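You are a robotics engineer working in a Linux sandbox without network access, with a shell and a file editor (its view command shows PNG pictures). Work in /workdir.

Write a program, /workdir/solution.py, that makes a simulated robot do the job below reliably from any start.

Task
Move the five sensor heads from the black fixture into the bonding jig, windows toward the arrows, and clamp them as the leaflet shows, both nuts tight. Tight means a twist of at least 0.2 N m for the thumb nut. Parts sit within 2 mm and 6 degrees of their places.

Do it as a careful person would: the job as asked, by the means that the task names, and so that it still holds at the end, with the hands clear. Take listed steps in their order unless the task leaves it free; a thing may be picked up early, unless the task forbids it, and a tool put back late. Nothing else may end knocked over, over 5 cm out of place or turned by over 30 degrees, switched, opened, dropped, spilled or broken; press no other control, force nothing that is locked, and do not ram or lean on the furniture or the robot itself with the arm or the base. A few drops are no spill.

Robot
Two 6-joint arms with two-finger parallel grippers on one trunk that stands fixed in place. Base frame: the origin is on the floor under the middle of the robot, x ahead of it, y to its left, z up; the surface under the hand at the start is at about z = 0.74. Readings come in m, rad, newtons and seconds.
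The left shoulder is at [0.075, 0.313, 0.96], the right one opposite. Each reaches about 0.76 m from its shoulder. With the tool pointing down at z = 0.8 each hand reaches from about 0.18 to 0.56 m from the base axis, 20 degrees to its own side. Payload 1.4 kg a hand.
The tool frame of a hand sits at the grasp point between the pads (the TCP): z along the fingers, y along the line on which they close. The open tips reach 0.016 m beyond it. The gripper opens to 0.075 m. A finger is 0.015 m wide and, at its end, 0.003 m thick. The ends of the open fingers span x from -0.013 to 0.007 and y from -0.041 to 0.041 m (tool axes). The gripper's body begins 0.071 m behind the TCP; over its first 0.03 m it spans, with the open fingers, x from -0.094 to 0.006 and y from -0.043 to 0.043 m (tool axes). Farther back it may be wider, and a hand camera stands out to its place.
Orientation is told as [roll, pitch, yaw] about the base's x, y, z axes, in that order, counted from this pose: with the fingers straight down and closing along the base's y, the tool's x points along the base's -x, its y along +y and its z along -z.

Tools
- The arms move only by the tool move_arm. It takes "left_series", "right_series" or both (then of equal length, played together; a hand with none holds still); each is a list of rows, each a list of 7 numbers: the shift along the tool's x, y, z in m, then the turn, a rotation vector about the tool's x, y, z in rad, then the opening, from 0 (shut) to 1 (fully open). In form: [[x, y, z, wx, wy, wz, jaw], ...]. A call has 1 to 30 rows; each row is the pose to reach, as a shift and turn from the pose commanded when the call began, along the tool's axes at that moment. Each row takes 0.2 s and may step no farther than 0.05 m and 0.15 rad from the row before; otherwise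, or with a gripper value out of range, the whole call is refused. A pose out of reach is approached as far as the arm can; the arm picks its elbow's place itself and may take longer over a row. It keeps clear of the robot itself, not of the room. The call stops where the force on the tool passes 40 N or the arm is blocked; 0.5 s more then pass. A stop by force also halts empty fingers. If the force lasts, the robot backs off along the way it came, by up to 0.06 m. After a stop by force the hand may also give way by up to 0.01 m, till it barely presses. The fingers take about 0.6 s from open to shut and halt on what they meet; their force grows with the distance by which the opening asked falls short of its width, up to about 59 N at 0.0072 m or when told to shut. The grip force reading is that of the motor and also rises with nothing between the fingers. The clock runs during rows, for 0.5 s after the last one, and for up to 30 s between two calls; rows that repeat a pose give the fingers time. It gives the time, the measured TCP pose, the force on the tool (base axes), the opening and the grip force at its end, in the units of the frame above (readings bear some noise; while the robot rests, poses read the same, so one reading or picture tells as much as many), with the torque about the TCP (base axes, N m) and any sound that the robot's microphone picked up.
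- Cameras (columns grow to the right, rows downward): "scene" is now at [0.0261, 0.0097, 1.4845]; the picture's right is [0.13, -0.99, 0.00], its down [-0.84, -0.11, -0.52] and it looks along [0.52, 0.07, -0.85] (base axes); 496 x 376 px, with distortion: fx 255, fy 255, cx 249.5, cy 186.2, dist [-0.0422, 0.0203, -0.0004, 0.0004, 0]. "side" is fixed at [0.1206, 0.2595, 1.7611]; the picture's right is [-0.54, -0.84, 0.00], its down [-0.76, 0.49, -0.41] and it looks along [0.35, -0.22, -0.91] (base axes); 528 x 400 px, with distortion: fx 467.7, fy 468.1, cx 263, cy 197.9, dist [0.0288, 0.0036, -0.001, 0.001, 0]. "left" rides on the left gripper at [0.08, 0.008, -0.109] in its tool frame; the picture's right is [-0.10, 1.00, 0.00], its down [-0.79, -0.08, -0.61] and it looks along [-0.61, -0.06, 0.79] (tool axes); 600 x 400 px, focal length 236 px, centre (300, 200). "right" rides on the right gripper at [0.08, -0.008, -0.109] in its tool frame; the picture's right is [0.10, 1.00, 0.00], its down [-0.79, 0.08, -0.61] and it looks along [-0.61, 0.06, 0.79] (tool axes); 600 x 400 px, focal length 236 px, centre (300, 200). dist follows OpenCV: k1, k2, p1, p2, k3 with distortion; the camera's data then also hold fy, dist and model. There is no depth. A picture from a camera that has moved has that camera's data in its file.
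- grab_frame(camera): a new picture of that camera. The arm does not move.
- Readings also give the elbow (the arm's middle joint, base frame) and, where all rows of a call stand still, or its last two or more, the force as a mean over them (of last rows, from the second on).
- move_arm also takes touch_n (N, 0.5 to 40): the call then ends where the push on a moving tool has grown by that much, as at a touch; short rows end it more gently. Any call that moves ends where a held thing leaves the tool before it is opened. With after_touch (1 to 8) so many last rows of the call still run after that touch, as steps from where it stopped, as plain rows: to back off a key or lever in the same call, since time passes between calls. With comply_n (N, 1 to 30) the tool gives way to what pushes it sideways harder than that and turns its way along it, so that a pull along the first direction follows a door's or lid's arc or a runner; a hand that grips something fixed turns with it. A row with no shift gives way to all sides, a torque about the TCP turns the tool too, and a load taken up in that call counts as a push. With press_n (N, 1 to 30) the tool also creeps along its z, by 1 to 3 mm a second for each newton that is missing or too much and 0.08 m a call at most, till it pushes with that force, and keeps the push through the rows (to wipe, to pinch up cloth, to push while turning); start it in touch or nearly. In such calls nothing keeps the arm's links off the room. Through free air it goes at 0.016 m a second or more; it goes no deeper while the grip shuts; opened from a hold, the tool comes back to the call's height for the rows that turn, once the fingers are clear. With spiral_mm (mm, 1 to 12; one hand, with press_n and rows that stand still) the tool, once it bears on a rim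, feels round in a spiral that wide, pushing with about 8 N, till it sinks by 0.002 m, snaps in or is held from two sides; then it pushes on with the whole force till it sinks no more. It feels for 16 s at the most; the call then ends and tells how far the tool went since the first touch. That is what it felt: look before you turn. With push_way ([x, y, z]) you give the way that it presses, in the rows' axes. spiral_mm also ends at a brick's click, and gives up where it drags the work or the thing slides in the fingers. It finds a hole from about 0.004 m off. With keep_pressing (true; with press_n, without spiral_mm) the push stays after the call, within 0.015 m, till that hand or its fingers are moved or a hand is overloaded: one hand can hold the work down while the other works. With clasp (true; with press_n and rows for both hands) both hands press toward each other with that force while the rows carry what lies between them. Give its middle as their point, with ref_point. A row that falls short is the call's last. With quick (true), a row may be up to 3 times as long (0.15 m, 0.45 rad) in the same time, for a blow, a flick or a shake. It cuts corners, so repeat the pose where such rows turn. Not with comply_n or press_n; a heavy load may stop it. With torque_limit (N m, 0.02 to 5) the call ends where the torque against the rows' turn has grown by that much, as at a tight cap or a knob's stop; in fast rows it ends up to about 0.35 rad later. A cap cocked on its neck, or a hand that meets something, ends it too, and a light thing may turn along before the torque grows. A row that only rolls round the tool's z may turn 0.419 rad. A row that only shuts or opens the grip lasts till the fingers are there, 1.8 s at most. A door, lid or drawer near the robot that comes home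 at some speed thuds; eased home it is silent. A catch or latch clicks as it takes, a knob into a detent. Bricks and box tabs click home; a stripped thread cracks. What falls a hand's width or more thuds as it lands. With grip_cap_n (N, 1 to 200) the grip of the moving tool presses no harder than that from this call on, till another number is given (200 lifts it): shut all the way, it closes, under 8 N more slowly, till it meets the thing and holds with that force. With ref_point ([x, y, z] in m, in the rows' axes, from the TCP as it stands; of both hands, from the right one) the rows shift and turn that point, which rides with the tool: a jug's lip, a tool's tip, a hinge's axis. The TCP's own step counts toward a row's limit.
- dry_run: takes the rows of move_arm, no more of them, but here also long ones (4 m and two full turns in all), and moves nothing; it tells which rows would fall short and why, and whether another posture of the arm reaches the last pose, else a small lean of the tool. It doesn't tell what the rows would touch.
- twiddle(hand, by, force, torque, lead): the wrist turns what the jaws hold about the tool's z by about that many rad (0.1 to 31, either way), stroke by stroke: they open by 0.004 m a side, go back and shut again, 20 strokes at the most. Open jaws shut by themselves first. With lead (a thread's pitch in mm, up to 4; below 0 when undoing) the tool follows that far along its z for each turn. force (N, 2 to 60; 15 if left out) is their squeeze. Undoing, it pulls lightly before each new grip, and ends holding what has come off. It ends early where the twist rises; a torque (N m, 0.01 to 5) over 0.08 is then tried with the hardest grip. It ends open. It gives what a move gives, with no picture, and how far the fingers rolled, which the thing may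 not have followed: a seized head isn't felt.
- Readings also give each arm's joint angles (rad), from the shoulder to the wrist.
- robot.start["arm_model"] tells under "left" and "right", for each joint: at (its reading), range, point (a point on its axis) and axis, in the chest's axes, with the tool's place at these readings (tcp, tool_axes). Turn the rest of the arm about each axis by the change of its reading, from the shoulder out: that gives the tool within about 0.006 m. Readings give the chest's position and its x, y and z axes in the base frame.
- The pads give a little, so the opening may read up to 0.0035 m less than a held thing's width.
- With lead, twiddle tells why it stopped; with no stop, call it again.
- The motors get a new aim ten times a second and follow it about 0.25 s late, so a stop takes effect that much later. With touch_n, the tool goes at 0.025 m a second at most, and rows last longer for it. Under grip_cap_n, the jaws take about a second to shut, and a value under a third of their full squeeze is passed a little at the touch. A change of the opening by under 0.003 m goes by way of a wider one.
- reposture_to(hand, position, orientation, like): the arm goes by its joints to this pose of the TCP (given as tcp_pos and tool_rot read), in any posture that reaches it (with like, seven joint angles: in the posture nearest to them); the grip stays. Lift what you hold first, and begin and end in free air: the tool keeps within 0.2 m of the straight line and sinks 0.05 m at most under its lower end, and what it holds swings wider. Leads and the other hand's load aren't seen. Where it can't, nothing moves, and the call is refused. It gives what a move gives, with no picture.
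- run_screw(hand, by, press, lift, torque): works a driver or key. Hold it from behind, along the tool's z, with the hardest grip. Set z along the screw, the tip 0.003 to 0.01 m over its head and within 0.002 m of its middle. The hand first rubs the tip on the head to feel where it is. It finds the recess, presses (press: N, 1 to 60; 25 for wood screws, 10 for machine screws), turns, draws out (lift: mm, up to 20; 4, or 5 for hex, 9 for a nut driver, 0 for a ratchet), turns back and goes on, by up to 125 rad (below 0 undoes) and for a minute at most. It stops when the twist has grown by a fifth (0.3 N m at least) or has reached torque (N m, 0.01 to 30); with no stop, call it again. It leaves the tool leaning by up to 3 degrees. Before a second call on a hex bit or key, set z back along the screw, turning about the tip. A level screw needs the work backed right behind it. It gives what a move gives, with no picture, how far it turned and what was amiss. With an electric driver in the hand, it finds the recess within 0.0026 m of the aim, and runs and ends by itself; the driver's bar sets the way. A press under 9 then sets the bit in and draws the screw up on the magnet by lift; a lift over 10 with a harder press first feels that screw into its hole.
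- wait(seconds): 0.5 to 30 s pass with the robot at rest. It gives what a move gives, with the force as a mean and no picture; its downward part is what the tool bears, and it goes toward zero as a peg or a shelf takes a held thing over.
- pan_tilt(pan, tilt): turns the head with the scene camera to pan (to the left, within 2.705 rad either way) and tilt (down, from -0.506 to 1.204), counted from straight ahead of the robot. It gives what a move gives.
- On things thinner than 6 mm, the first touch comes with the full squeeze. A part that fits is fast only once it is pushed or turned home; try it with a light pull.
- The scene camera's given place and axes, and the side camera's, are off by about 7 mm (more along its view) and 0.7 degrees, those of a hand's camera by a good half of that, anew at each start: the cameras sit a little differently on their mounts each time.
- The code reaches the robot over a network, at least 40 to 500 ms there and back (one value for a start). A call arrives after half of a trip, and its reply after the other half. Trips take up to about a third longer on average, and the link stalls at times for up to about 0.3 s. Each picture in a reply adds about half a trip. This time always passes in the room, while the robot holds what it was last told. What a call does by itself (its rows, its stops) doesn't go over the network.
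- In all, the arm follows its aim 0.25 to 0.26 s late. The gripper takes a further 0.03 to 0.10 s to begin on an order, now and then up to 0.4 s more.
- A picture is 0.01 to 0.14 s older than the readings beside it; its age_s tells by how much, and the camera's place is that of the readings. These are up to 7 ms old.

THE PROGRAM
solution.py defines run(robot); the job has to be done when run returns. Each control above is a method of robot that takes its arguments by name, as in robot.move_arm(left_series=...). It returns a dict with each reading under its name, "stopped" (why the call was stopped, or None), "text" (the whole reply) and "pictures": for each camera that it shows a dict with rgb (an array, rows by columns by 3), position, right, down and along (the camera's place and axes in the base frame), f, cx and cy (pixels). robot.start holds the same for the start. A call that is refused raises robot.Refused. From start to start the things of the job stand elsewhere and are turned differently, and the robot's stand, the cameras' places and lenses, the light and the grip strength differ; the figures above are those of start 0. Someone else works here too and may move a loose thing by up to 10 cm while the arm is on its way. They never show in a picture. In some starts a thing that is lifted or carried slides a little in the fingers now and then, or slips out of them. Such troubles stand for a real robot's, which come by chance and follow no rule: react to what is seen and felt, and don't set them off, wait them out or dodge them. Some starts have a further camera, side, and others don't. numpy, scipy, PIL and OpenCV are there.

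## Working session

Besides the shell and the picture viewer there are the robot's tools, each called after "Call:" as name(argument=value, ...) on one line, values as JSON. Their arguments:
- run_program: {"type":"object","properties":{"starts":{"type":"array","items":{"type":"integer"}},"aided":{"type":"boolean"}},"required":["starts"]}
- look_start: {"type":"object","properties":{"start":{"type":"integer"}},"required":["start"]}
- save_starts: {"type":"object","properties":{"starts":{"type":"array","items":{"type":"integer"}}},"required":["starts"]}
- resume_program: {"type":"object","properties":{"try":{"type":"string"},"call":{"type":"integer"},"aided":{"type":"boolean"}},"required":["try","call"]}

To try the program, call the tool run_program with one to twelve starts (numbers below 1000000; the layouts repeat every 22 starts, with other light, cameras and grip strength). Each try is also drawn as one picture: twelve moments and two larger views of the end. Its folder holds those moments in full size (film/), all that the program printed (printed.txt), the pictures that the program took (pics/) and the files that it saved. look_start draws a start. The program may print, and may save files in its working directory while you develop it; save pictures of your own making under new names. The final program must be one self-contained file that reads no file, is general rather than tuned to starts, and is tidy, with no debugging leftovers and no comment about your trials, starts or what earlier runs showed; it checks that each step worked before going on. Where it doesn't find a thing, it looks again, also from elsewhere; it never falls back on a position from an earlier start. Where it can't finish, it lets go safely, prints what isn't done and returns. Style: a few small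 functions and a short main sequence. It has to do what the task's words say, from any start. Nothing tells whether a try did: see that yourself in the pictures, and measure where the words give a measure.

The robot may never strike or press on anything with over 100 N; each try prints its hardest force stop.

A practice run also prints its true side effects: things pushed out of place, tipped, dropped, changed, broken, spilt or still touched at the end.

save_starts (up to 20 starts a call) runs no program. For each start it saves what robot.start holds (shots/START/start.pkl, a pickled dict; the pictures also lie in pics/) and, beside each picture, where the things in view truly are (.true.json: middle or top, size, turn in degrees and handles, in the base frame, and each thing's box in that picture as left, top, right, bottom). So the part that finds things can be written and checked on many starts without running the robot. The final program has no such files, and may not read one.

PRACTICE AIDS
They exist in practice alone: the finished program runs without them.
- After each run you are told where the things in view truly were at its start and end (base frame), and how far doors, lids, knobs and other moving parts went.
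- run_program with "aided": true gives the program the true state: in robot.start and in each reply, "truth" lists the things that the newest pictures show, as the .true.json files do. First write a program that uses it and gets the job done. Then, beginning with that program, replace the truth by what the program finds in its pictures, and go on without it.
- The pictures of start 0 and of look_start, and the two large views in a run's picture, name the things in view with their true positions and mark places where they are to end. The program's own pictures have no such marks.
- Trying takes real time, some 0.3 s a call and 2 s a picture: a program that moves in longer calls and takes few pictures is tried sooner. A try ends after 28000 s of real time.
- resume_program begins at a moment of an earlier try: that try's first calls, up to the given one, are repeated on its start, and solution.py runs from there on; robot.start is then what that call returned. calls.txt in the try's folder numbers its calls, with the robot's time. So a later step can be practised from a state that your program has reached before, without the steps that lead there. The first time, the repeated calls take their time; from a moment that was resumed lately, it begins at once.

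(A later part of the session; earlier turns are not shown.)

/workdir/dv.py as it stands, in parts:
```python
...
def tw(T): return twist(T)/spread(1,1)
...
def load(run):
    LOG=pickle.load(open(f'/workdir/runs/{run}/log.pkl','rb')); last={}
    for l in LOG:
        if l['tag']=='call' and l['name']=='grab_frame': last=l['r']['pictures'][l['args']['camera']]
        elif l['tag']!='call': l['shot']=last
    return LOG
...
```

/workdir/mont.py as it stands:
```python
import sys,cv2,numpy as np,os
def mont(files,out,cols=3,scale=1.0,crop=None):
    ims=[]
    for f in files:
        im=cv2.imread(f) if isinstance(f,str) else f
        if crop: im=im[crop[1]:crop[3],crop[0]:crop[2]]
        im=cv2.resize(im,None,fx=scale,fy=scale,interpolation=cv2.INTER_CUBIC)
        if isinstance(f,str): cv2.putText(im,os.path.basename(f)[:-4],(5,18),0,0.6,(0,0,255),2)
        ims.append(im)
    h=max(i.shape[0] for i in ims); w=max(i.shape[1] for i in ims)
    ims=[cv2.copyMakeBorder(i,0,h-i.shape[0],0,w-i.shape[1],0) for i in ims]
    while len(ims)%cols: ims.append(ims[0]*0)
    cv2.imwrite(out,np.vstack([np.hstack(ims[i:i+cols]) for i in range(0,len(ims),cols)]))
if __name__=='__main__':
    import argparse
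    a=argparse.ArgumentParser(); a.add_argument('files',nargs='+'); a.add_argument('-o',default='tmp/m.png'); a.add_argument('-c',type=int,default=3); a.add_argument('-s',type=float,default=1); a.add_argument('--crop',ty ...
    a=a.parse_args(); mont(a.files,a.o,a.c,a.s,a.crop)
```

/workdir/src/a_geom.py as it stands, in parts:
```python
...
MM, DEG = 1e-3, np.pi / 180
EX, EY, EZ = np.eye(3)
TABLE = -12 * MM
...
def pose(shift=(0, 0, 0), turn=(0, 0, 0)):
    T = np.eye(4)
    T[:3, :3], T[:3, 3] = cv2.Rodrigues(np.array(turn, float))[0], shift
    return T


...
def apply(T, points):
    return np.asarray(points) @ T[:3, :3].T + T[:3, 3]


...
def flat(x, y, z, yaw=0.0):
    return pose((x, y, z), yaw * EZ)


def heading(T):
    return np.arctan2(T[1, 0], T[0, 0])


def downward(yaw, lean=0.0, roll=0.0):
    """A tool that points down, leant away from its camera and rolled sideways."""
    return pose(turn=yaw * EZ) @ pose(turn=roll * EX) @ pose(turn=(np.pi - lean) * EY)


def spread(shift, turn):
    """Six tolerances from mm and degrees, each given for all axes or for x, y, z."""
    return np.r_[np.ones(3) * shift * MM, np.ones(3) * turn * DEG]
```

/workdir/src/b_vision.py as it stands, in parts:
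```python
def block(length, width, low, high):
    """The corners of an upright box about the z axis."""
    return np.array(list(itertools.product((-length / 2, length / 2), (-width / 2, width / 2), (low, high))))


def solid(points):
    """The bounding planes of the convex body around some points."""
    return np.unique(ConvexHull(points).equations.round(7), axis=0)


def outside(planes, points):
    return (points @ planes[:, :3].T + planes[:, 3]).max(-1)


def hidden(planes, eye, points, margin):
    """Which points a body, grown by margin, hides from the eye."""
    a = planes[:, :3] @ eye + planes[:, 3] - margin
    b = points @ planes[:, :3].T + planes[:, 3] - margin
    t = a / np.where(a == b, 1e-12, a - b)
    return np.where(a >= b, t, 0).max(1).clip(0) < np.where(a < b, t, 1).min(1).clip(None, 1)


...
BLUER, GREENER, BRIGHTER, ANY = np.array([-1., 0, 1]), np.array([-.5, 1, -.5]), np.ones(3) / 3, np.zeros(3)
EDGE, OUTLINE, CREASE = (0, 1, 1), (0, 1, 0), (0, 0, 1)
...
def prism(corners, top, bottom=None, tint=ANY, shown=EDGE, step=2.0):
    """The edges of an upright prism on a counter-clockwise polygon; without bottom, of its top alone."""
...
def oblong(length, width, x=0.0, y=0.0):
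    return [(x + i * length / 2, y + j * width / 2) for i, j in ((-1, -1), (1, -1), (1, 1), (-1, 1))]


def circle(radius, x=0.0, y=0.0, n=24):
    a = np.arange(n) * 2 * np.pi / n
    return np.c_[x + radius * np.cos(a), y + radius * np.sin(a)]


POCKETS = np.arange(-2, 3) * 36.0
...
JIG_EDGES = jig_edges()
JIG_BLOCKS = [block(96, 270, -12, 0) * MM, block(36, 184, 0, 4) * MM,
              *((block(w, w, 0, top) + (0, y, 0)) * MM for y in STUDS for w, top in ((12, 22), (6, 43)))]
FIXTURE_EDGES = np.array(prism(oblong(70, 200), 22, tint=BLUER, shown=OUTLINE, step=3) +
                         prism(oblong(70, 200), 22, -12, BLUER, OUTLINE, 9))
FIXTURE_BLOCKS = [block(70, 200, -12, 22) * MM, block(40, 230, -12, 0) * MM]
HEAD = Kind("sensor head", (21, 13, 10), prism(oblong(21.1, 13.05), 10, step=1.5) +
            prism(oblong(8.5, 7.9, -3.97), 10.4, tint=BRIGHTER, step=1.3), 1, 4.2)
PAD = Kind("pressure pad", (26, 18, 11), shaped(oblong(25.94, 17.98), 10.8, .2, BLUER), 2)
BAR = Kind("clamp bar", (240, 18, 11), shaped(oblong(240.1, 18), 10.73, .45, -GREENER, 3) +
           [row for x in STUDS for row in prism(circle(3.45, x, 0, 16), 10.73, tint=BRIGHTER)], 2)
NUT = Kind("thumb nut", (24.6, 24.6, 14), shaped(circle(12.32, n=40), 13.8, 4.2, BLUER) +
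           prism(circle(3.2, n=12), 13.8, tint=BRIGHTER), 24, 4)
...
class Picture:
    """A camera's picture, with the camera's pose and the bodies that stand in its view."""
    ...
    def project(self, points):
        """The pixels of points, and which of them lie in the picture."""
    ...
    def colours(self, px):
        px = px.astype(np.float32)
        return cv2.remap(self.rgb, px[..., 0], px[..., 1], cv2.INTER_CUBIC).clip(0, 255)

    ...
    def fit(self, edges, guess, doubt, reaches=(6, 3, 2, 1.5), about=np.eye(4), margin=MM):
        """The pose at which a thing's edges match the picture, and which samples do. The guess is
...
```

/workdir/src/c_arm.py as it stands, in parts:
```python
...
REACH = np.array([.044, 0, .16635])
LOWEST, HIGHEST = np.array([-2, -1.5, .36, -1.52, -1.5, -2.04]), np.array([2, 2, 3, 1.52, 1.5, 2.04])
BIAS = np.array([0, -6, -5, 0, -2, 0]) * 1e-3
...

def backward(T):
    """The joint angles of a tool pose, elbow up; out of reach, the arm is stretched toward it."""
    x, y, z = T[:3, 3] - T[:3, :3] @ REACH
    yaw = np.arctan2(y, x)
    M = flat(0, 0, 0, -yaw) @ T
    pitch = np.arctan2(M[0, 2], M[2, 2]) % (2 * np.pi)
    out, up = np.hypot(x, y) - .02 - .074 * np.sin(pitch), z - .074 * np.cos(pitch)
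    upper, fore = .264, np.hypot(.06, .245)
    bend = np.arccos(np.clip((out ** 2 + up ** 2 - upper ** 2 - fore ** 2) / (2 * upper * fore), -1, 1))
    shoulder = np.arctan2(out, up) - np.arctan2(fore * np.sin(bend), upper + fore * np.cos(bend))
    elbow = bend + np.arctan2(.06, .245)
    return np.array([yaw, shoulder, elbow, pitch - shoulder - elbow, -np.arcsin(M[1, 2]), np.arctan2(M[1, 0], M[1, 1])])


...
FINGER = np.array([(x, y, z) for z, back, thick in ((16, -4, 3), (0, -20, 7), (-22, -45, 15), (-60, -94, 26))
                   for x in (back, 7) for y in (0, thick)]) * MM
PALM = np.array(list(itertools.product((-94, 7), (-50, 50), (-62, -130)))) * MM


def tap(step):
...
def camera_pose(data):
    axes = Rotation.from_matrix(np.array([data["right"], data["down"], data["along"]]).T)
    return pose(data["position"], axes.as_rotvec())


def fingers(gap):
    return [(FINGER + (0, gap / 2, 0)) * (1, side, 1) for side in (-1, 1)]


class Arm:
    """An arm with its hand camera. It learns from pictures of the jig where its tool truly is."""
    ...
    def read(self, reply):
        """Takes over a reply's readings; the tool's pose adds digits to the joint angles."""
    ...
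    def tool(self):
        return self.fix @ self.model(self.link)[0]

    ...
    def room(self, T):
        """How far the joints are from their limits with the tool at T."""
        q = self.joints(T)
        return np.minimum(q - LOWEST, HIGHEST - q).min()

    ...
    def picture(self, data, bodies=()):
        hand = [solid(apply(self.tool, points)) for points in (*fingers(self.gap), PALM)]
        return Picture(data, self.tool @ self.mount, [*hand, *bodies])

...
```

```bash
cd /workdir && cat > src/e_survey.py <<'E'
# ---------------------------------------------------------------- finding things on the table

CELL = 2 * MM


class Thing:
    """A part, the pose it was last seen in, and how far off that may be."""

    def __init__(self, kind, T, rough=True):
        self.kind, self.pose, self.rough = kind, T, rough

    def body(self):
        length, width, height = self.kind.size
        if self.kind is NUT or (self.rough and self.kind is not BAR):
            radius = (length if self.kind is NUT else np.hypot(length, width)) / 2 + self.rough * 2 * MM
            return apply(self.pose, [(x, y, z) for x, y in circle(radius, n=12) for z in (0, height)])
        return apply(self.pose, block(length + self.rough * 6 * MM, width + self.rough * 6 * MM, 0, height))


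class TopView:
    """A picture laid flat on the table, and how much warmer, greener and lighter than the table each place is."""

    def __init__(self, picture):
        self.picture = picture
        x, y = np.meshgrid(np.arange(-.36, .36, CELL), np.arange(-.72, .66, CELL), indexing="ij")
        self.places = np.dstack([x, y, 0 * x])
        px, self.shown = picture.project(self.places)
        for planes in picture.screens:
            self.shown[self.shown] = ~hidden(planes, picture.camera[:3, 3], self.places[self.shown], 6 * MM)
        shade = np.log(picture.colours(px) + 12)
        middle = shade[self.shown & (np.abs(x) < .2) & (np.abs(y) < .45)]
        shade = shade - np.median(middle[middle @ BLUER >= np.percentile(middle @ BLUER, 40)], 0)
        self.warm, self.green, self.light = (cv2.blur(shade @ tint, (2, 2)) for tint in (-BLUER, GREENER, BRIGHTER))
        self.grey = (self.warm > .15) & (self.warm < .55) & (np.abs(self.green) < .07) & (self.light > -.55)

    def patches(self, mask, height, closing=1, opening=3):
        """The pose, length, width and cells of each patch of a mask, taken to lie at some height."""
        mask = (mask & self.shown).astype(np.uint8)
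        for operation, size in (cv2.MORPH_CLOSE, closing), (cv2.MORPH_OPEN, opening):
            mask = cv2.morphologyEx(mask, operation, np.ones((size, size)))
        count, labels = cv2.connectedComponents(mask)
        for cells in (labels == k for k in range(1, count)):
            (x, y), sides, angle = cv2.minAreaRect(self.raised(self.places[cells], height)[:, :2].astype(np.float32))
            yield flat(x, y, height, (angle + 90 * (sides[0] < sides[1])) * DEG), max(sides), min(sides), cells

    def raised(self, places, height):
        eye = self.picture.camera[:3, 3]
        return eye + (places - eye) * (height - eye[2]) / (places[..., 2:] - eye[2])

    def oblongs(self, mask, height, length, width):
        """The poses of the patches that have about this size, the likeliest first."""
        found = [(abs(np.log(a / length)) + abs(np.log(b / width)), T) for T, a, b, _ in self.patches(mask, height, 5, 5)]
        return [T for miss, T in sorted(found, key=lambda item: item[0]) if miss < .6]


def find_jig(picture):
    """The jig's pose: a grey plate of the right size whose edges fit, with its blue arrows toward -x."""
    view = TopView(picture)
    for T in view.oblongs(view.grey, 0, .27, .096):
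        ways = [T @ pose(turn=turn * EZ) for turn in (np.pi / 2, -np.pi / 2)]
        arrows = np.array([[(x, y, 0) for x in (-28, -25, -22)] for y in POCKETS]) * MM
        T = max(ways, key=lambda T: (np.log(picture.colours(picture.project(apply(T, arrows))[0]) + 12) @ BLUER).max(1).sum())
        doubt = spread(np.array([10, 10, 3]), np.array([.3, .3, 3]))
        jig, matched = max((picture.fit(JIG_EDGES, T @ flat(x, 0, 0), doubt, (5, 5, 3, 2, 1.5)) for x in (-.005, 0, .005)),
                           key=lambda fit: fit[1].sum())
        if matched.mean() > .5:
            return jig
    return None


def find_leaflet(view):
    """The body of the leaflet's stand, from the near edge of its big white face."""
    for _, length, width, cells in view.patches(view.grey & (view.light > -.25) & (view.places[..., 0] > .05), TABLE, 5, 9):
        if .3 < length < .8 and np.abs(view.places[cells][:, 1]).min() < .3:
            outline = view.raised(view.places[cells], TABLE)[:, :2]
            ring = outline[ConvexHull(outline).vertices]
            a, b = max(zip(ring, np.roll(ring, -1, 0)), key=lambda side: side[0][1] - side[1][1])
            T = flat(*(a + b) / 2, TABLE, np.arctan2(b[0] - a[0], a[1] - b[1]))
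            across = apply(inv(T), np.c_[outline, 0 * outline[:, 0]])
            ends = across[across[:, 0] < .015, 1]
            return [apply(T, [(x, y, z) for x, z in ((0, 0), (.19, 0), (.09, .27)) for y in (ends.min(), ends.max())])]
    return []


class Scenery:
    """The fixture, the tray and the leaflet: what the hands must clear and what parts may lie on."""

    def __init__(self, view):
        self.leaflet = find_leaflet(view)
        self.blocks, self.trays = list(JIG_BLOCKS), []
        for T in view.oblongs((view.light < -.7) & (view.green < .25), 14 * MM, .21, .085)[:1]:
            guesses = [flat(*T[:2, 3], 0, heading(T) + np.pi / 2) @ flat(x, y, 0) for x in (-.005, .005) for y in (-.01, 0, .01)]
            doubt = spread(np.array([10, 10, .3]), np.array([.3, .3, 3]))
            T = max((view.picture.fit(FIXTURE_EDGES, T, doubt, (5, 3, 2, 1.5)) for T in guesses), key=lambda fit: fit[1].sum())[0]
            self.fixture = T
            self.blocks += [apply(T, corners) for corners in FIXTURE_BLOCKS]
        self.rims = []
        for T in view.oblongs((view.warm > .25) & ((view.green < -.055) | (view.warm > .65)), TABLE + 6 * MM, .25, .14)[:1]:
            self.tray = T
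            self.blocks.append(apply(T, block(250, 140, -6, -2) * MM))
            self.rims += [apply(T, (block(250, 6, -6, 2) + (0, y, 0)) * MM) for y in (-69, 69)]
            self.rims += [apply(T, (block(6, 140, -6, 2) + (x, 0, 0)) * MM) for x in (-124, 124)]
        self.tops = [(corners[:, 2].max(), solid(corners)) for corners in self.blocks]

    def level(self, x, y):
        """The height of what a part at this place lies on."""
        return max([TABLE, *(top for top, planes in self.tops if outside(planes, np.array([x, y, top - MM])) < 0)])

    def rest(self, view, kind, T):
        """The pose of a part that a patch at T shows, on whatever lies under it."""
        for level in sorted({TABLE, *(top for top, _ in self.tops)}, reverse=True):
            x, y, _ = view.raised(T[:3, 3], level + .6 * kind.size[2])
            if self.level(x, y) >= level:
                return flat(x, y, level, heading(T))

    def parts(self, view):
        """The parts that a top view shows."""
        found = []
        for T, length, width, cells in view.patches(view.warm > .7, 0):
            brass = 3 * np.median(view.green[cells] / view.warm[cells]) - np.median(view.light[cells]) > .75
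            found += [(NUT if brass else PAD, T)] * (.01 < length < .08)
        found += [(BAR, T) for T, length, _, _ in view.patches(view.green > .28, 0, 5) if length > .12]
        colourful = cv2.dilate(((view.warm > .7) | (view.green > .28)).astype(np.uint8), np.ones((9, 9))) > 0
        found += [(HEAD, T) for T, length, width, _ in view.patches(view.grey & ~colourful, 0) if length < .032 and width > .005]
        eye = view.picture.camera[:3, 3]
        return [Thing(kind, self.rest(view, kind, T)) for kind, T in found
                if not any(hidden(solid(body), eye, T[None, :3, 3], 3 * MM)[0] for body in self.leaflet)]
E
cat > tmp/s2.py <<'E'
exec(open('dv.py').read())
D=pickle.load(open('tmp/D.pkl','rb')); LAY=pickle.load(open('tmp/layouts.pkl','rb')); ims=[]; E={}
for s,d in D.items():
    t0=time.time(); W=flat(.5,0,.752)
    p=Picture(d['scene'],inv(W)@camera_pose(d['scene'])); J=find_jig(p)
    if J is None: print(s,'no jig'); continue
    p.camera=inv(J)@p.camera; t1=time.time()
    v=TopView(p); sc=Scenery(v); parts=sc.parts(v); t2=time.time()
    tr=[t for t in d['truth'] if t['name'] in('sensor head','pressure pad','thumb nut','clamp bar')]; used=set(); msg=''
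    for t in tr:
        c=apply(inv(d['jig']),t['centre'])-(0,0,t['size'][2]/2)
        k=min(range(len(parts)),key=lambda k:norm(parts[k].pose[:3,3]-c)); e=(parts[k].pose[:3,3]-c)*1000
        if norm(e)>15: msg+=f" MISS {t['name']} {c}"; continue
        used.add(k); E.setdefault(t['name'],[]).append(e)
        if parts[k].kind.name!=t['name']: msg+=f" KIND {t['name']}"
        if abs(e[2])>1.5: msg+=f" LEVEL {t['name']} {e[2]:.0f}"
    for k,x in enumerate(parts):
        if k not in used: msg+=f' EXTRA {x.kind.name} {(x.pose[:3,3]*1000).round()}'
    tray=[t for t in LAY[s-22] if t['name']=='kitting tray'][0]
    print(s,tw(inv(d['jig'])@W@J)[[0,1,5]].round(),'fix',tw(sc.fixture)[[0,1,5]].round(1) if hasattr(sc,'fixture') else None,'tray',((sc.tray[:3,3]-apply(inv(d['jig']),tray['centre']))[:2]*1000).round() if hasattr(sc,'tray') else None,'leaf',[(b[:2,:2]*1000).round().ravel() for b in sc.leaflet],f'{t1-t0:.1f} {t2-t1:.1f}',msg)
for k,e in E.items(): print(k,np.mean(e,0),np.std(e,0),np.abs(e).max(0))
E
python3 tmp/s2.py
```

```text
22 [ 3. -6. -0.] fix [  19.9  284.2 -179.9] tray [3. 3.] leaf [array([ 218., -261.,  196.,  166.])] 0.2 0.2  KIND thumb nut EXTRA sensor head [  9. 177.   0.]
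23 [-5.  1. -0.] fix [ 20.2 283.8 179.9] tray [-0.  4.] leaf [array([ 181., -262.,  201.,  163.])] 0.1 0.2  KIND thumb nut KIND thumb nut EXTRA sensor head [  91. -341.   -8.]
24 [1. 8. 1.] fix [ 26.6 277.3 180. ] tray [1. 2.] leaf [array([ 188., -189.,  208.,  238.])] 0.1 0.2  KIND thumb nut EXTRA sensor head [-328. -594.  -12.]
25 [1. 6. 1.] fix [  17.7  284.3 -179.7] tray [3. 1.] leaf [array([ 137., -106.,  143.,  321.])] 0.1 0.2  KIND thumb nut EXTRA sensor head [-356. -306.  -12.]
26 [0. 6. 1.] fix [  18.7  276.7 -179.8] tray [1. 2.] leaf [array([ 180., -290.,  134.,  137.])] 0.1 0.2  KIND thumb nut KIND thumb nut EXTRA sensor head [-15. 262.   4.]
27 [ 6. -1.  0.] fix [  20.5  285.3 -179.8] tray [ 4. -2.] leaf [array([ 220., -278.,  203.,  151.])] 0.1 0.2  KIND thumb nut EXTRA sensor head [-354. -266.  -12.] EXTRA sensor head [-356. -234.  -12.] EXTRA sensor head [-335. -414.  -12.] EXTRA sensor head [  6. 177.   0.]
28 [ 0. -3. -1.] fix [ 21.5 284.1 176.5] tray [-16.  -1.] leaf [array([ 184., -289.,  209.,  140.])] 0.1 0.1  KIND thumb nut EXTRA sensor head [-355. -436.  -12.] EXTRA sensor head [-350. -423.  -12.] EXTRA sensor head [-356. -112.  -12.] EXTRA sensor head [-349. -504.  -12.] EXTRA sensor head [-340. -525.  -12.]
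29 [10. -2. -0.] fix [  19.2  285.1 -180. ] tray [19.  3.] leaf [array([ 186., -240.,  207.,  187.])] 0.1 0.1  KIND thumb nut EXTRA sensor head [-342. -411.  -12.] EXTRA sensor head [-330. -125.  -12.]
30 [-7. -5.  1.] fix [ 18.9 282.4 179.8] tray [-1.  1.] leaf [array([ 206., -154.,  216.,  273.])] 0.1 0.1  KIND thumb nut
31 [-1. -8. -0.] fix [ 24.5 283.1 176. ] tray [  2. -10.] leaf [array([ 221., -270.,  221.,  159.])] 0.1 0.1  LEVEL thumb nut 2 KIND thumb nut EXTRA sensor head [-355. -471.  -12.] EXTRA sensor head [-350. -202.  -12.] EXTRA sensor head [  5. 175.   0.]
32 [ 6. -6. -0.] fix [ 27.8 284.9 179.9] tray [-0.  1.] leaf [array([ 125., -125.,  128.,  302.])] 0.1 0.1  KIND thumb nut EXTRA sensor head [-330. -272.  -12.] EXTRA sensor head [-324. -245.  -12.]
33 [5. 6. 0.] fix [  20.3  283.8 -180. ] tray [2. 2.] leaf [array([ 218., -218.,  190.,  211.])] 0.1 0.1  KIND thumb nut KIND thumb nut EXTRA sensor head [-355. -142.  -12.] EXTRA sensor head [-328. -300.  -12.] EXTRA sensor head [-338. -198.  -12.] EXTRA sensor head [-330. -264.  -12.] EXTRA sensor head [-328. -339.  -12.] EXTRA sensor head [-326. -207.  -12.] EXTRA sensor head [-320. -187.  -12.] EXTRA sensor head [  7. 174.   0.]
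34 [7. 8. 0.] fix [ 26.4 284.  179.5] tray [1. 2.] leaf [array([ 189., -134.,  218.,  292.])] 0.1 0.2  KIND thumb nut KIND thumb nut
35 [ 0. -4. -0.] fix [  10.4  275.  -176.5] tray [2. 1.] leaf [array([ 185., -260.,  189.,  166.])] 0.1 0.1  KIND thumb nut EXTRA sensor head [-318. -221.  -12.]
36 [-2. -6.  1.] fix [  19.2  284.2 -179.7] tray [-0. -3.] leaf [array([ 206., -181.,  194.,  248.])] 0.1 0.1  EXTRA sensor head [-349. -387.  -12.] EXTRA sensor head [ -66. -425.  -12.] EXTRA sensor head [  74. -199.   -8.]
37 [  4. -19.  -0.] fix [ 17.4 283.9 180. ] tray [ 0. -0.] leaf [array([ 202., -273.,  178.,  156.])] 0.1 0.1  EXTRA sensor head [ 46. 194.  22.]
38 [-5. -2.  1.] fix [  19.2  286.7 -179.8] tray [-15.  -4.] leaf [array([ 208., -120.,  212.,  311.])] 0.1 0.1  KIND thumb nut KIND thumb nut EXTRA sensor head [-356. -176.  -12.] EXTRA sensor head [-337. -162.  -12.] EXTRA sensor head [-333. -233.  -12.]
39 [ 0.  7. -1.] fix [  15.7  285.8 -179.1] tray [3. 3.] leaf [array([ 196., -160.,  171.,  267.])] 0.1 0.1  KIND thumb nut
40 [ 8. -0.  0.] fix [  20.2  287.  -179.9] tray [-0. -1.] leaf [array([ 188., -288.,  218.,  141.])] 0.1 0.1  KIND thumb nut EXTRA sensor head [ 28. 176.   0.] EXTRA sensor head [  91. -256.   -8.] EXTRA sensor head [  90. -235.   -8.]
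41 [-3.  3.  0.] fix [  18.7  287.5 -180. ] tray [1. 2.] leaf [array([ 178., -308.,  205.,  119.])] 0.1 0.1  KIND thumb nut KIND thumb nut EXTRA sensor head [-344. -441.  -12.] EXTRA sensor head [-332. -499.  -12.] EXTRA sensor head [-326. -487.  -12.]
42 [ 7. -1.  1.] fix [  18.2  283.8 -179.3] tray [1. 1.] leaf [array([ 202., -196.,  215.,  231.])] 0.1 0.1  KIND thumb nut KIND thumb nut EXTRA sensor head [-348. -478.  -12.]
43 [-8. 12.  0.] fix [ 18.4 283.9 179.8] tray [1. 2.] leaf [array([ 152., -183.,  170.,  245.])] 0.1 0.1  KIND thumb nut EXTRA sensor head [-346. -387.  -12.] EXTRA sensor head [ 100. -436.   -8.] EXTRA sensor head [ 100. -364.   -8.] EXTRA sensor head [ 101. -344.   -8.] EXTRA sensor head [ 101. -227.   -8.]
sensor head [1.9  1.61 0.08] [1.31 1.07 0.05] [6.18 4.16 0.18]
pressure pad [0.75 0.82 0.5 ] [1.1  1.62 0.  ] [4.16 7.4  0.5 ]
clamp bar [0.18 1.   0.5 ] [1.22 1.29 0.  ] [3.63 3.17 0.5 ]
thumb nut [2.41 0.46 0.05] [1.27 1.52 0.3 ] [5.84 3.52 2.  ]
```

```bash
cd /workdir && cat > tmp/s3.py <<'E'
exec(open('dv.py').read())
D=pickle.load(open('tmp/D.pkl','rb')); R={}
for s,d in D.items():
    p=Picture(d['scene'],d['cam']); v=TopView(p)
    tr=[t for t in d['truth'] if t['name'] in('pressure pad','thumb nut')]
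    row={}
    for T,a,b,c in v.patches(v.warm>.7,0):
        t=min(tr,key=lambda t:norm(apply(inv(d['jig']),t['centre'])[:2]-T[:2,3]))
        if norm(apply(inv(d['jig']),t['centre'])[:2]-T[:2,3])>.02: continue
        R.setdefault(t['name'],[]).append([s,np.median(v.green[c]/v.warm[c]),np.median(v.light[c]),np.median(v.warm[c]),np.percentile(v.light[c],80),c.sum(),v.green[c].sum()/v.warm[c].sum()])
    for T,a,b,c in v.patches(v.grey,0):
        if a>.04: continue
        H=[apply(inv(d['jig']),t['centre']) for t in d['truth'] if t['name']=='sensor head']
        good=min(norm(v.raised(T[:3,3],h[2])[:2]-h[:2]) for h in H)<.012
        R.setdefault('head' if good else 'nohead',[]).append([s,a*1000,b*1000,c.sum(),v.light[c].max(),v.light[c].std(),np.median(v.warm[c])])
for k,r in R.items(): r=np.array(r); print(k,len(r)); print(np.percentile(r,(0,5,50,95,100),axis=0).round(2))
P,N=np.array(R['pressure pad']),np.array(R['thumb nut'])
for w in(2,3,4,6,10,1000): print(w,(w*P[:,6]-P[:,4]).max(),(w*N[:,6]-N[:,4]).min())
E
python3 tmp/s3.py
```

```text
pressure pad 110
[[ 22.    -0.03  -0.26   0.95  -0.16  97.    -0.01]
 [ 23.    -0.01  -0.21   1.03  -0.12 110.25   0.  ]
 [ 32.5    0.04  -0.13   1.15  -0.06 136.     0.04]
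 [ 42.     0.06  -0.04   1.24   0.02 228.2    0.07]
 [ 43.     0.09  -0.     1.34   0.06 252.     0.1 ]]
thumb nut 44
[[ 22.     0.1   -0.4    0.81  -0.36  27.     0.1 ]
 [ 23.     0.1   -0.36   0.84  -0.31  57.45   0.11]
 [ 32.5    0.17  -0.22   0.92  -0.14  93.5    0.18]
 [ 42.     0.19   0.01   0.98   0.05 172.     0.2 ]
 [ 43.     0.2    0.01   1.01   0.07 180.     0.2 ]]
nohead 378
[[ 22.     4.     2.     6.    -0.55   0.     0.2 ]
 [ 22.     4.     4.     9.    -0.54   0.     0.22]
 [ 33.     6.     4.    12.    -0.01   0.02   0.3 ]
 [ 43.    30.38  13.68  62.3    0.09   0.1    0.33]
 [ 43.    40.    33.2  168.     0.15   0.2    0.35]]
head 110
[[ 22.    16.    14.    62.     0.03   0.17   0.29]
 [ 23.    20.    14.    78.     0.16   0.19   0.29]
 [ 32.5   22.    16.    98.     0.28   0.23   0.32]
 [ 42.    24.    19.1  115.55   0.41   0.26   0.34]
 [ 43.    26.    22.   123.     0.49   0.28   0.35]]
2 0.3087293061108921 0.2698046332642173
3 0.4128793506560028 0.37066471468082085
4 0.5170293952011135 0.4715247960974245
6 0.7253294842913347 0.6732449589306316
10 1.1419296624717774 1.076685284597046
1000 104.25047376213132 100.92816588703461
```

```bash
cd /workdir && python3 - <<'E'
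s=open('src/e_survey.py').read()
s=s.replace("brass = 3 * np.median(view.green[cells] / view.warm[cells]) - np.median(view.light[cells]) > .75","brass = np.median(view.green[cells] / view.warm[cells] - .15 * (view.warm[cells] - 1)) > .095")
s=s.replace("""        found += [(HEAD, T) for T, length, width, _ in view.patches(view.grey & ~colourful, 0) if length < .032 and width > .005]
""","""        found += [(HEAD, T) for T, length, width, cells in view.patches(view.grey & ~colourful, 0)
                  if length < .034 and width > .009 and view.light[cells].std() > .06]
""")
s=s.replace("(view.warm > .25) & ((view.green < -.055) | (view.warm > .65))","(view.warm > .25) & (view.green < -.055)")
s=s.replace("np.arange(-.36, .36, CELL)","np.arange(-.32, .36, CELL)")
open('src/e_survey.py','w').write(s)
s=open('src/b_vision.py').read()
s=s.replace("""prism(oblong(70, 200), 22, tint=BLUER, shown=OUTLINE, step=3) +
                         prism(oblong(70, 200), 22, -12, BLUER, OUTLINE, 9))""","""prism(oblong(70, 200), 22, -12, BRIGHTER, OUTLINE, 4))""")
open('src/b_vision.py','w').write(s)
E
python3 tmp/s2.py | cut -c1-260
```

```text
22 [ 3. -6. -0.] fix [ 20.4 285.  179.9] tray [3. 3.] leaf [array([ 218., -261.,  196.,  166.])] 0.2 0.2 
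23 [-5.  1. -0.] fix [ 20.3 283.7 179.8] tray [-0.  4.] leaf [array([ 181., -262.,  201.,  163.])] 0.1 0.2 
24 [1. 8. 1.] fix [ 19.9 284.7 179.1] tray [1. 2.] leaf [array([ 188., -189.,  208.,  238.])] 0.1 0.2 
25 [1. 6. 1.] fix [ 17.9 283.8 180. ] tray [3. 1.] leaf [array([ 137., -106.,  143.,  321.])] 0.1 0.2 
26 [0. 6. 1.] fix [  18.7  283.  -180. ] tray [1. 2.] leaf [array([ 180., -290.,  134.,  137.])] 0.1 0.2 
27 [ 6. -1.  0.] fix [  22.8  286.2 -177.2] tray [ 1. -2.] leaf [array([ 220., -278.,  203.,  151.])] 0.1 0.1 
28 [ 0. -3. -1.] fix [ 18.7 284.7 179.3] tray [-1. -0.] leaf [array([ 184., -289.,  209.,  140.])] 0.1 0.2 
29 [10. -2. -0.] fix [ 19.4 285.7 179.8] tray [5. 3.] leaf [array([ 186., -240.,  207.,  187.])] 0.1 0.1 
30 [-7. -5.  1.] fix [  21.4  287.7 -178.4] tray [-1.  1.] leaf [array([ 206., -154.,  216.,  273.])] 0.1 0.1 
31 [-1. -8. -0.] fix [  17.4  284.  -180. ] tray [1. 0.] leaf [array([ 221., -270.,  221.,  159.])] 0.1 0.1  LEVEL thumb nut -2
32 [ 6. -6. -0.] fix [ 21.2 286.1 179.8] tray [-0.  1.] leaf [array([ 125., -125.,  128.,  302.])] 0.1 0.1 
33 [5. 6. 0.] fix [ 20.3 270.3 179.7] tray [2. 2.] leaf [array([ 218., -218.,  190.,  211.])] 0.1 0.1 
34 [7. 8. 0.] fix [ 18.3 284.  180. ] tray [1. 2.] leaf [array([ 189., -134.,  218.,  292.])] 0.1 0.1 
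35 [ 0. -4. -0.] fix [ 18.2 282.8 179.9] tray [2. 1.] leaf [array([ 185., -260.,  189.,  166.])] 0.1 0.2 
36 [-2. -6.  1.] fix [  19.3  284.4 -179.8] tray [-0. -3.] leaf [array([ 206., -181.,  194.,  248.])] 0.1 0.1 
37 [  4. -19.  -0.] fix [ 17.6 283.9 179.7] tray [0. 1.] leaf [array([ 202., -273.,  178.,  156.])] 0.1 0.1 
38 [-5. -2.  1.] fix [ 19.5 286.9 179.8] tray [ 0. -4.] leaf [array([ 208., -120.,  212.,  311.])] 0.1 0.1 
39 [ 0.  7. -1.] fix [  16.4  286.4 -179.6] tray [3. 3.] leaf [array([ 196., -160.,  171.,  267.])] 0.1 0.2 
40 [ 8. -0.  0.] fix [ 20.6 286.5 179.8] tray [-0. -1.] leaf [array([ 188., -288.,  218.,  141.])] 0.1 0.2 
41 [-3.  3.  0.] fix [ 18.6 287.7 180. ] tray [1. 2.] leaf [array([ 178., -308.,  205.,  119.])] 0.1 0.2 
42 [ 7. -1.  1.] fix [  18.6  283.5 -179.8] tray [1. 1.] leaf [array([ 202., -196.,  215.,  231.])] 0.1 0.2 
43 [-8. 12.  0.] fix [ 18.2 283.7 179.5] tray [1. 2.] leaf [array([ 152., -183.,  170.,  245.])] 0.1 0.2 
sensor head [1.85 1.58 0.16] [1.31 1.07 0.06] [6.11 4.1  0.25]
pressure pad [0.75 0.82 0.5 ] [1.1  1.62 0.  ] [4.16 7.4  0.5 ]
clamp bar [0.18 1.   0.5 ] [1.22 1.29 0.  ] [3.63 3.17 0.5 ]
thumb nut [ 1.87  0.69 -0.05] [1.3  1.47 0.3 ] [4.76 3.92 2.  ]
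```

```bash
cd /workdir && python3 - <<'E'
s=open('src/c_arm.py').read()
s=s.replace("np.array([-2, -1.5, .36, -1.52, -1.5, -2.04])","np.array([-2, -1.5, .58, -1.52, -1.5, -2.04])")
s=s.replace("""def backward(T):
    \"\"\"The joint angles of a tool pose, elbow up; out of reach, the arm is stretched toward it.\"\"\"""","""def backward(T):
    \"\"\"The joint angles of a tool pose, elbow up; out of reach, the arm is stretched toward it.\"\"\"""")
s=s.replace("""    upper, fore = .264, np.hypot(.06, .245)
    bend = np.arccos(np.clip((out ** 2 + up ** 2 - upper ** 2 - fore ** 2) / (2 * upper * fore), -1, 1))
    shoulder = np.arctan2(out, up) - np.arctan2(fore * np.sin(bend), upper + fore * np.cos(bend))
    elbow = bend + np.arctan2(.06, .245)
""","""    upper, fore, crook = .264, np.hypot(.06, .245), np.arctan2(.06, .245)
    bend = np.arccos(np.clip((out ** 2 + up ** 2 - upper ** 2 - fore ** 2) / (2 * upper * fore), -1, 1))
    bend = max(bend, LOWEST[2] + .04 - crook)
    shoulder = np.arctan2(out, up) - np.arctan2(fore * np.sin(bend), upper + fore * np.cos(bend))
    elbow = bend + crook
""")
s=s.replace("""PALM = np.array(list(itertools.product((-94, 7), (-50, 50), (-62, -130)))) * MM
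""","""PALM = np.array(list(itertools.product((-94, 7), (-50, 50), (-62, -130)))) * MM
CAMERA = block(30, 30, -26, 2) * MM
""")
open('src/c_arm.py','w').write(s)
E
cat > src/f_plan.py <<'E'
# ---------------------------------------------------------------- choosing grips

PINCH = np.array([3, 0, 13]) * MM
ROOM = .07


def dots(corners, step):
    """Points along all lines between some corners."""
    return np.vstack([np.linspace(a, b, 2 + int(norm(b - a) / step)) for a, b in itertools.combinations(corners, 2)])


FINGER_DOTS = np.vstack([dots(FINGER[k:k + 8], step * MM) for k, step in ((0, 4), (4, 7), (8, 14))])


class Grip:
    """A way to hold a part: the tool's pose in the part's frame, the width held, and how awkward it is."""

    def __init__(self, kind, yaw, lean, roll=0.0, along=0.0):
        across = kind is not NUT and abs(np.sin(yaw)) > .5
        self.kind, self.yaw, self.lean, self.roll, self.along = kind, yaw, lean, roll, along
        self.width = kind.size[0 if across else 1]
        self.opening = self.width + 13 * MM
        self.tool = downward(yaw, lean, roll)
        self.tool[:3, 3] = along * EX - apply(self.tool, PINCH)
        lowest = min(apply(self.tool, finger)[:, 2].min() for finger in fingers(self.width))
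        self.tool[2, 3] += kind.grip_height - lowest
        self.cost = (lean / DEG - 18) ** 2 / 200 + (roll / DEG) ** 2 / 60 + across + abs(along) / .04


def grips(kind):
    yaws = np.arange(24) * 15 if kind is NUT else (0, 180) if kind is BAR else (0, 90, 180, 270)
    rolls = range(-24, 25, 8) if kind is BAR else (-8, 0, 8)
    alongs = np.arange(-4, 5) * .018 if kind is BAR else (0,)
    return sorted((Grip(kind, yaw * DEG, lean * DEG, roll * DEG, along) for yaw in yaws for lean in range(5, 56, 5)
                   for roll in rolls for along in alongs), key=lambda grip: grip.cost)


def clearance(arm, T, opening, solids):
    """How near the hand at T comes to the table or to some bodies."""
    points = [(FINGER_DOTS + (0, opening / 2, 0)) * (1, side, 1) for side in (-1, 1)]
    points = apply(T, np.vstack([*points, dots(PALM, .03), dots(apply(arm.mount, CAMERA), .015)]))
    points = points[points[:, 2] < .27]
    return min(points[:, 2].min() - TABLE, *(outside(planes, points).min() for planes in solids))
E
cat > tmp/s4.py <<'E'
exec(open('dv.py').read())
D=pickle.load(open('tmp/D.pkl','rb')); K={k.name:k for k in(HEAD,PAD,NUT,BAR)}; G={k:grips(k) for k in K.values()}
class R0: pass
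for s,d in D.items():
    r=R0(); r.start=d['start']; arms=[Arm(r,x) for x in('left','right')]
    for a in arms: a.root=inv(d['jig'])@a.base
    v=TopView(Picture(d['scene'],d['cam'])); sc=Scenery(v)
    things=[Thing(K[t['name']],inv(d['jig'])@flat(*t['centre'][:2],t['centre'][2]-t['size'][2]/2,t['yaw']*DEG),False) for t in d['truth'] if t['name'] in K]
    out=[]
    for t in things:
        if t.kind is HEAD and t.pose[2,3]>.01: continue
        solids=[solid(b) for b in [*sc.blocks,*sc.rims,*sc.leaflet,*(u.body() for u in things if u is not t)]]
        best=None; reach=None
        for g in G[t.kind]:
            for a in arms:
                T=t.pose@g.tool
                if a.room(T)>ROOM:
                    c=clearance(a,T,g.opening,solids)
                    if reach is None or c>reach[0]: reach=(c,g)
                    if c>.0009 or (t.kind is BAR and c>-.0005): best=(a,g,c); break
            if best: break
        f=lambda g:'l%d r%d y%d a%d'%(round(g.lean/DEG),round(g.roll/DEG),round(g.yaw/DEG),g.along*1000)
        name=f"{t.kind.name[-3:]}({t.pose[0,3]*1000:.0f},{t.pose[1,3]*1000:.0f})"
        if not best: out.append(f'{name} NONE '+('unreachable' if not reach else f'{reach[0]*1000:.1f} {f(reach[1])}'))
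        elif best[1].cost>2: out.append(f'{name} {best[0].side[0]} {f(best[1])}')
    print(s-22,' | '.join(out))
E
time python3 tmp/s4.py
```

```text
0 nut(138,33) l l40 r0 y285 a0
1 pad(154,-29) NONE -5.9 l55 r8 y90 a0 | bar(98,38) l l25 r16 y0 a-72
2 pad(135,-107) r l40 r0 y270 a0
3 pad(186,-162) r l45 r0 y180 a0 | bar(93,-35) l l25 r8 y0 a-72
4 pad(194,-348) r l40 r-8 y180 a0
5 
6 
7 
8 pad(157,-119) r l45 r8 y0 a0 | bar(82,134) l l20 r16 y0 a0 | nut(161,-217) r l45 r0 y120 a0
9 pad(119,-109) r l35 r0 y270 a0
10 
11 pad(159,-220) r l35 r0 y90 a0 | bar(141,-61) l l30 r16 y0 a-72
12 pad(173,-203) r l40 r0 y180 a0 | bar(131,-32) l l25 r16 y0 a-53
13 pad(128,-175) r l35 r0 y270 a0
14 bar(141,57) l l30 r8 y0 a-53
15 nut(108,-36) l l45 r0 y300 a0 | nut(157,-314) r l40 r0 y240 a0
16 pad(164,-13) r l45 r0 y270 a0
17 bar(110,92) l l20 r16 y0 a0
18 bar(133,95) r l45 r-8 y0 a-72
19 bar(139,-109) r l25 r-16 y0 a0
20 
21 bar(107,52) l l30 r8 y0 a-36 | nut(221,-239) r l45 r8 y105 a0
real	0m12.620s
user	0m12.545s
sys	0m0.324s
```

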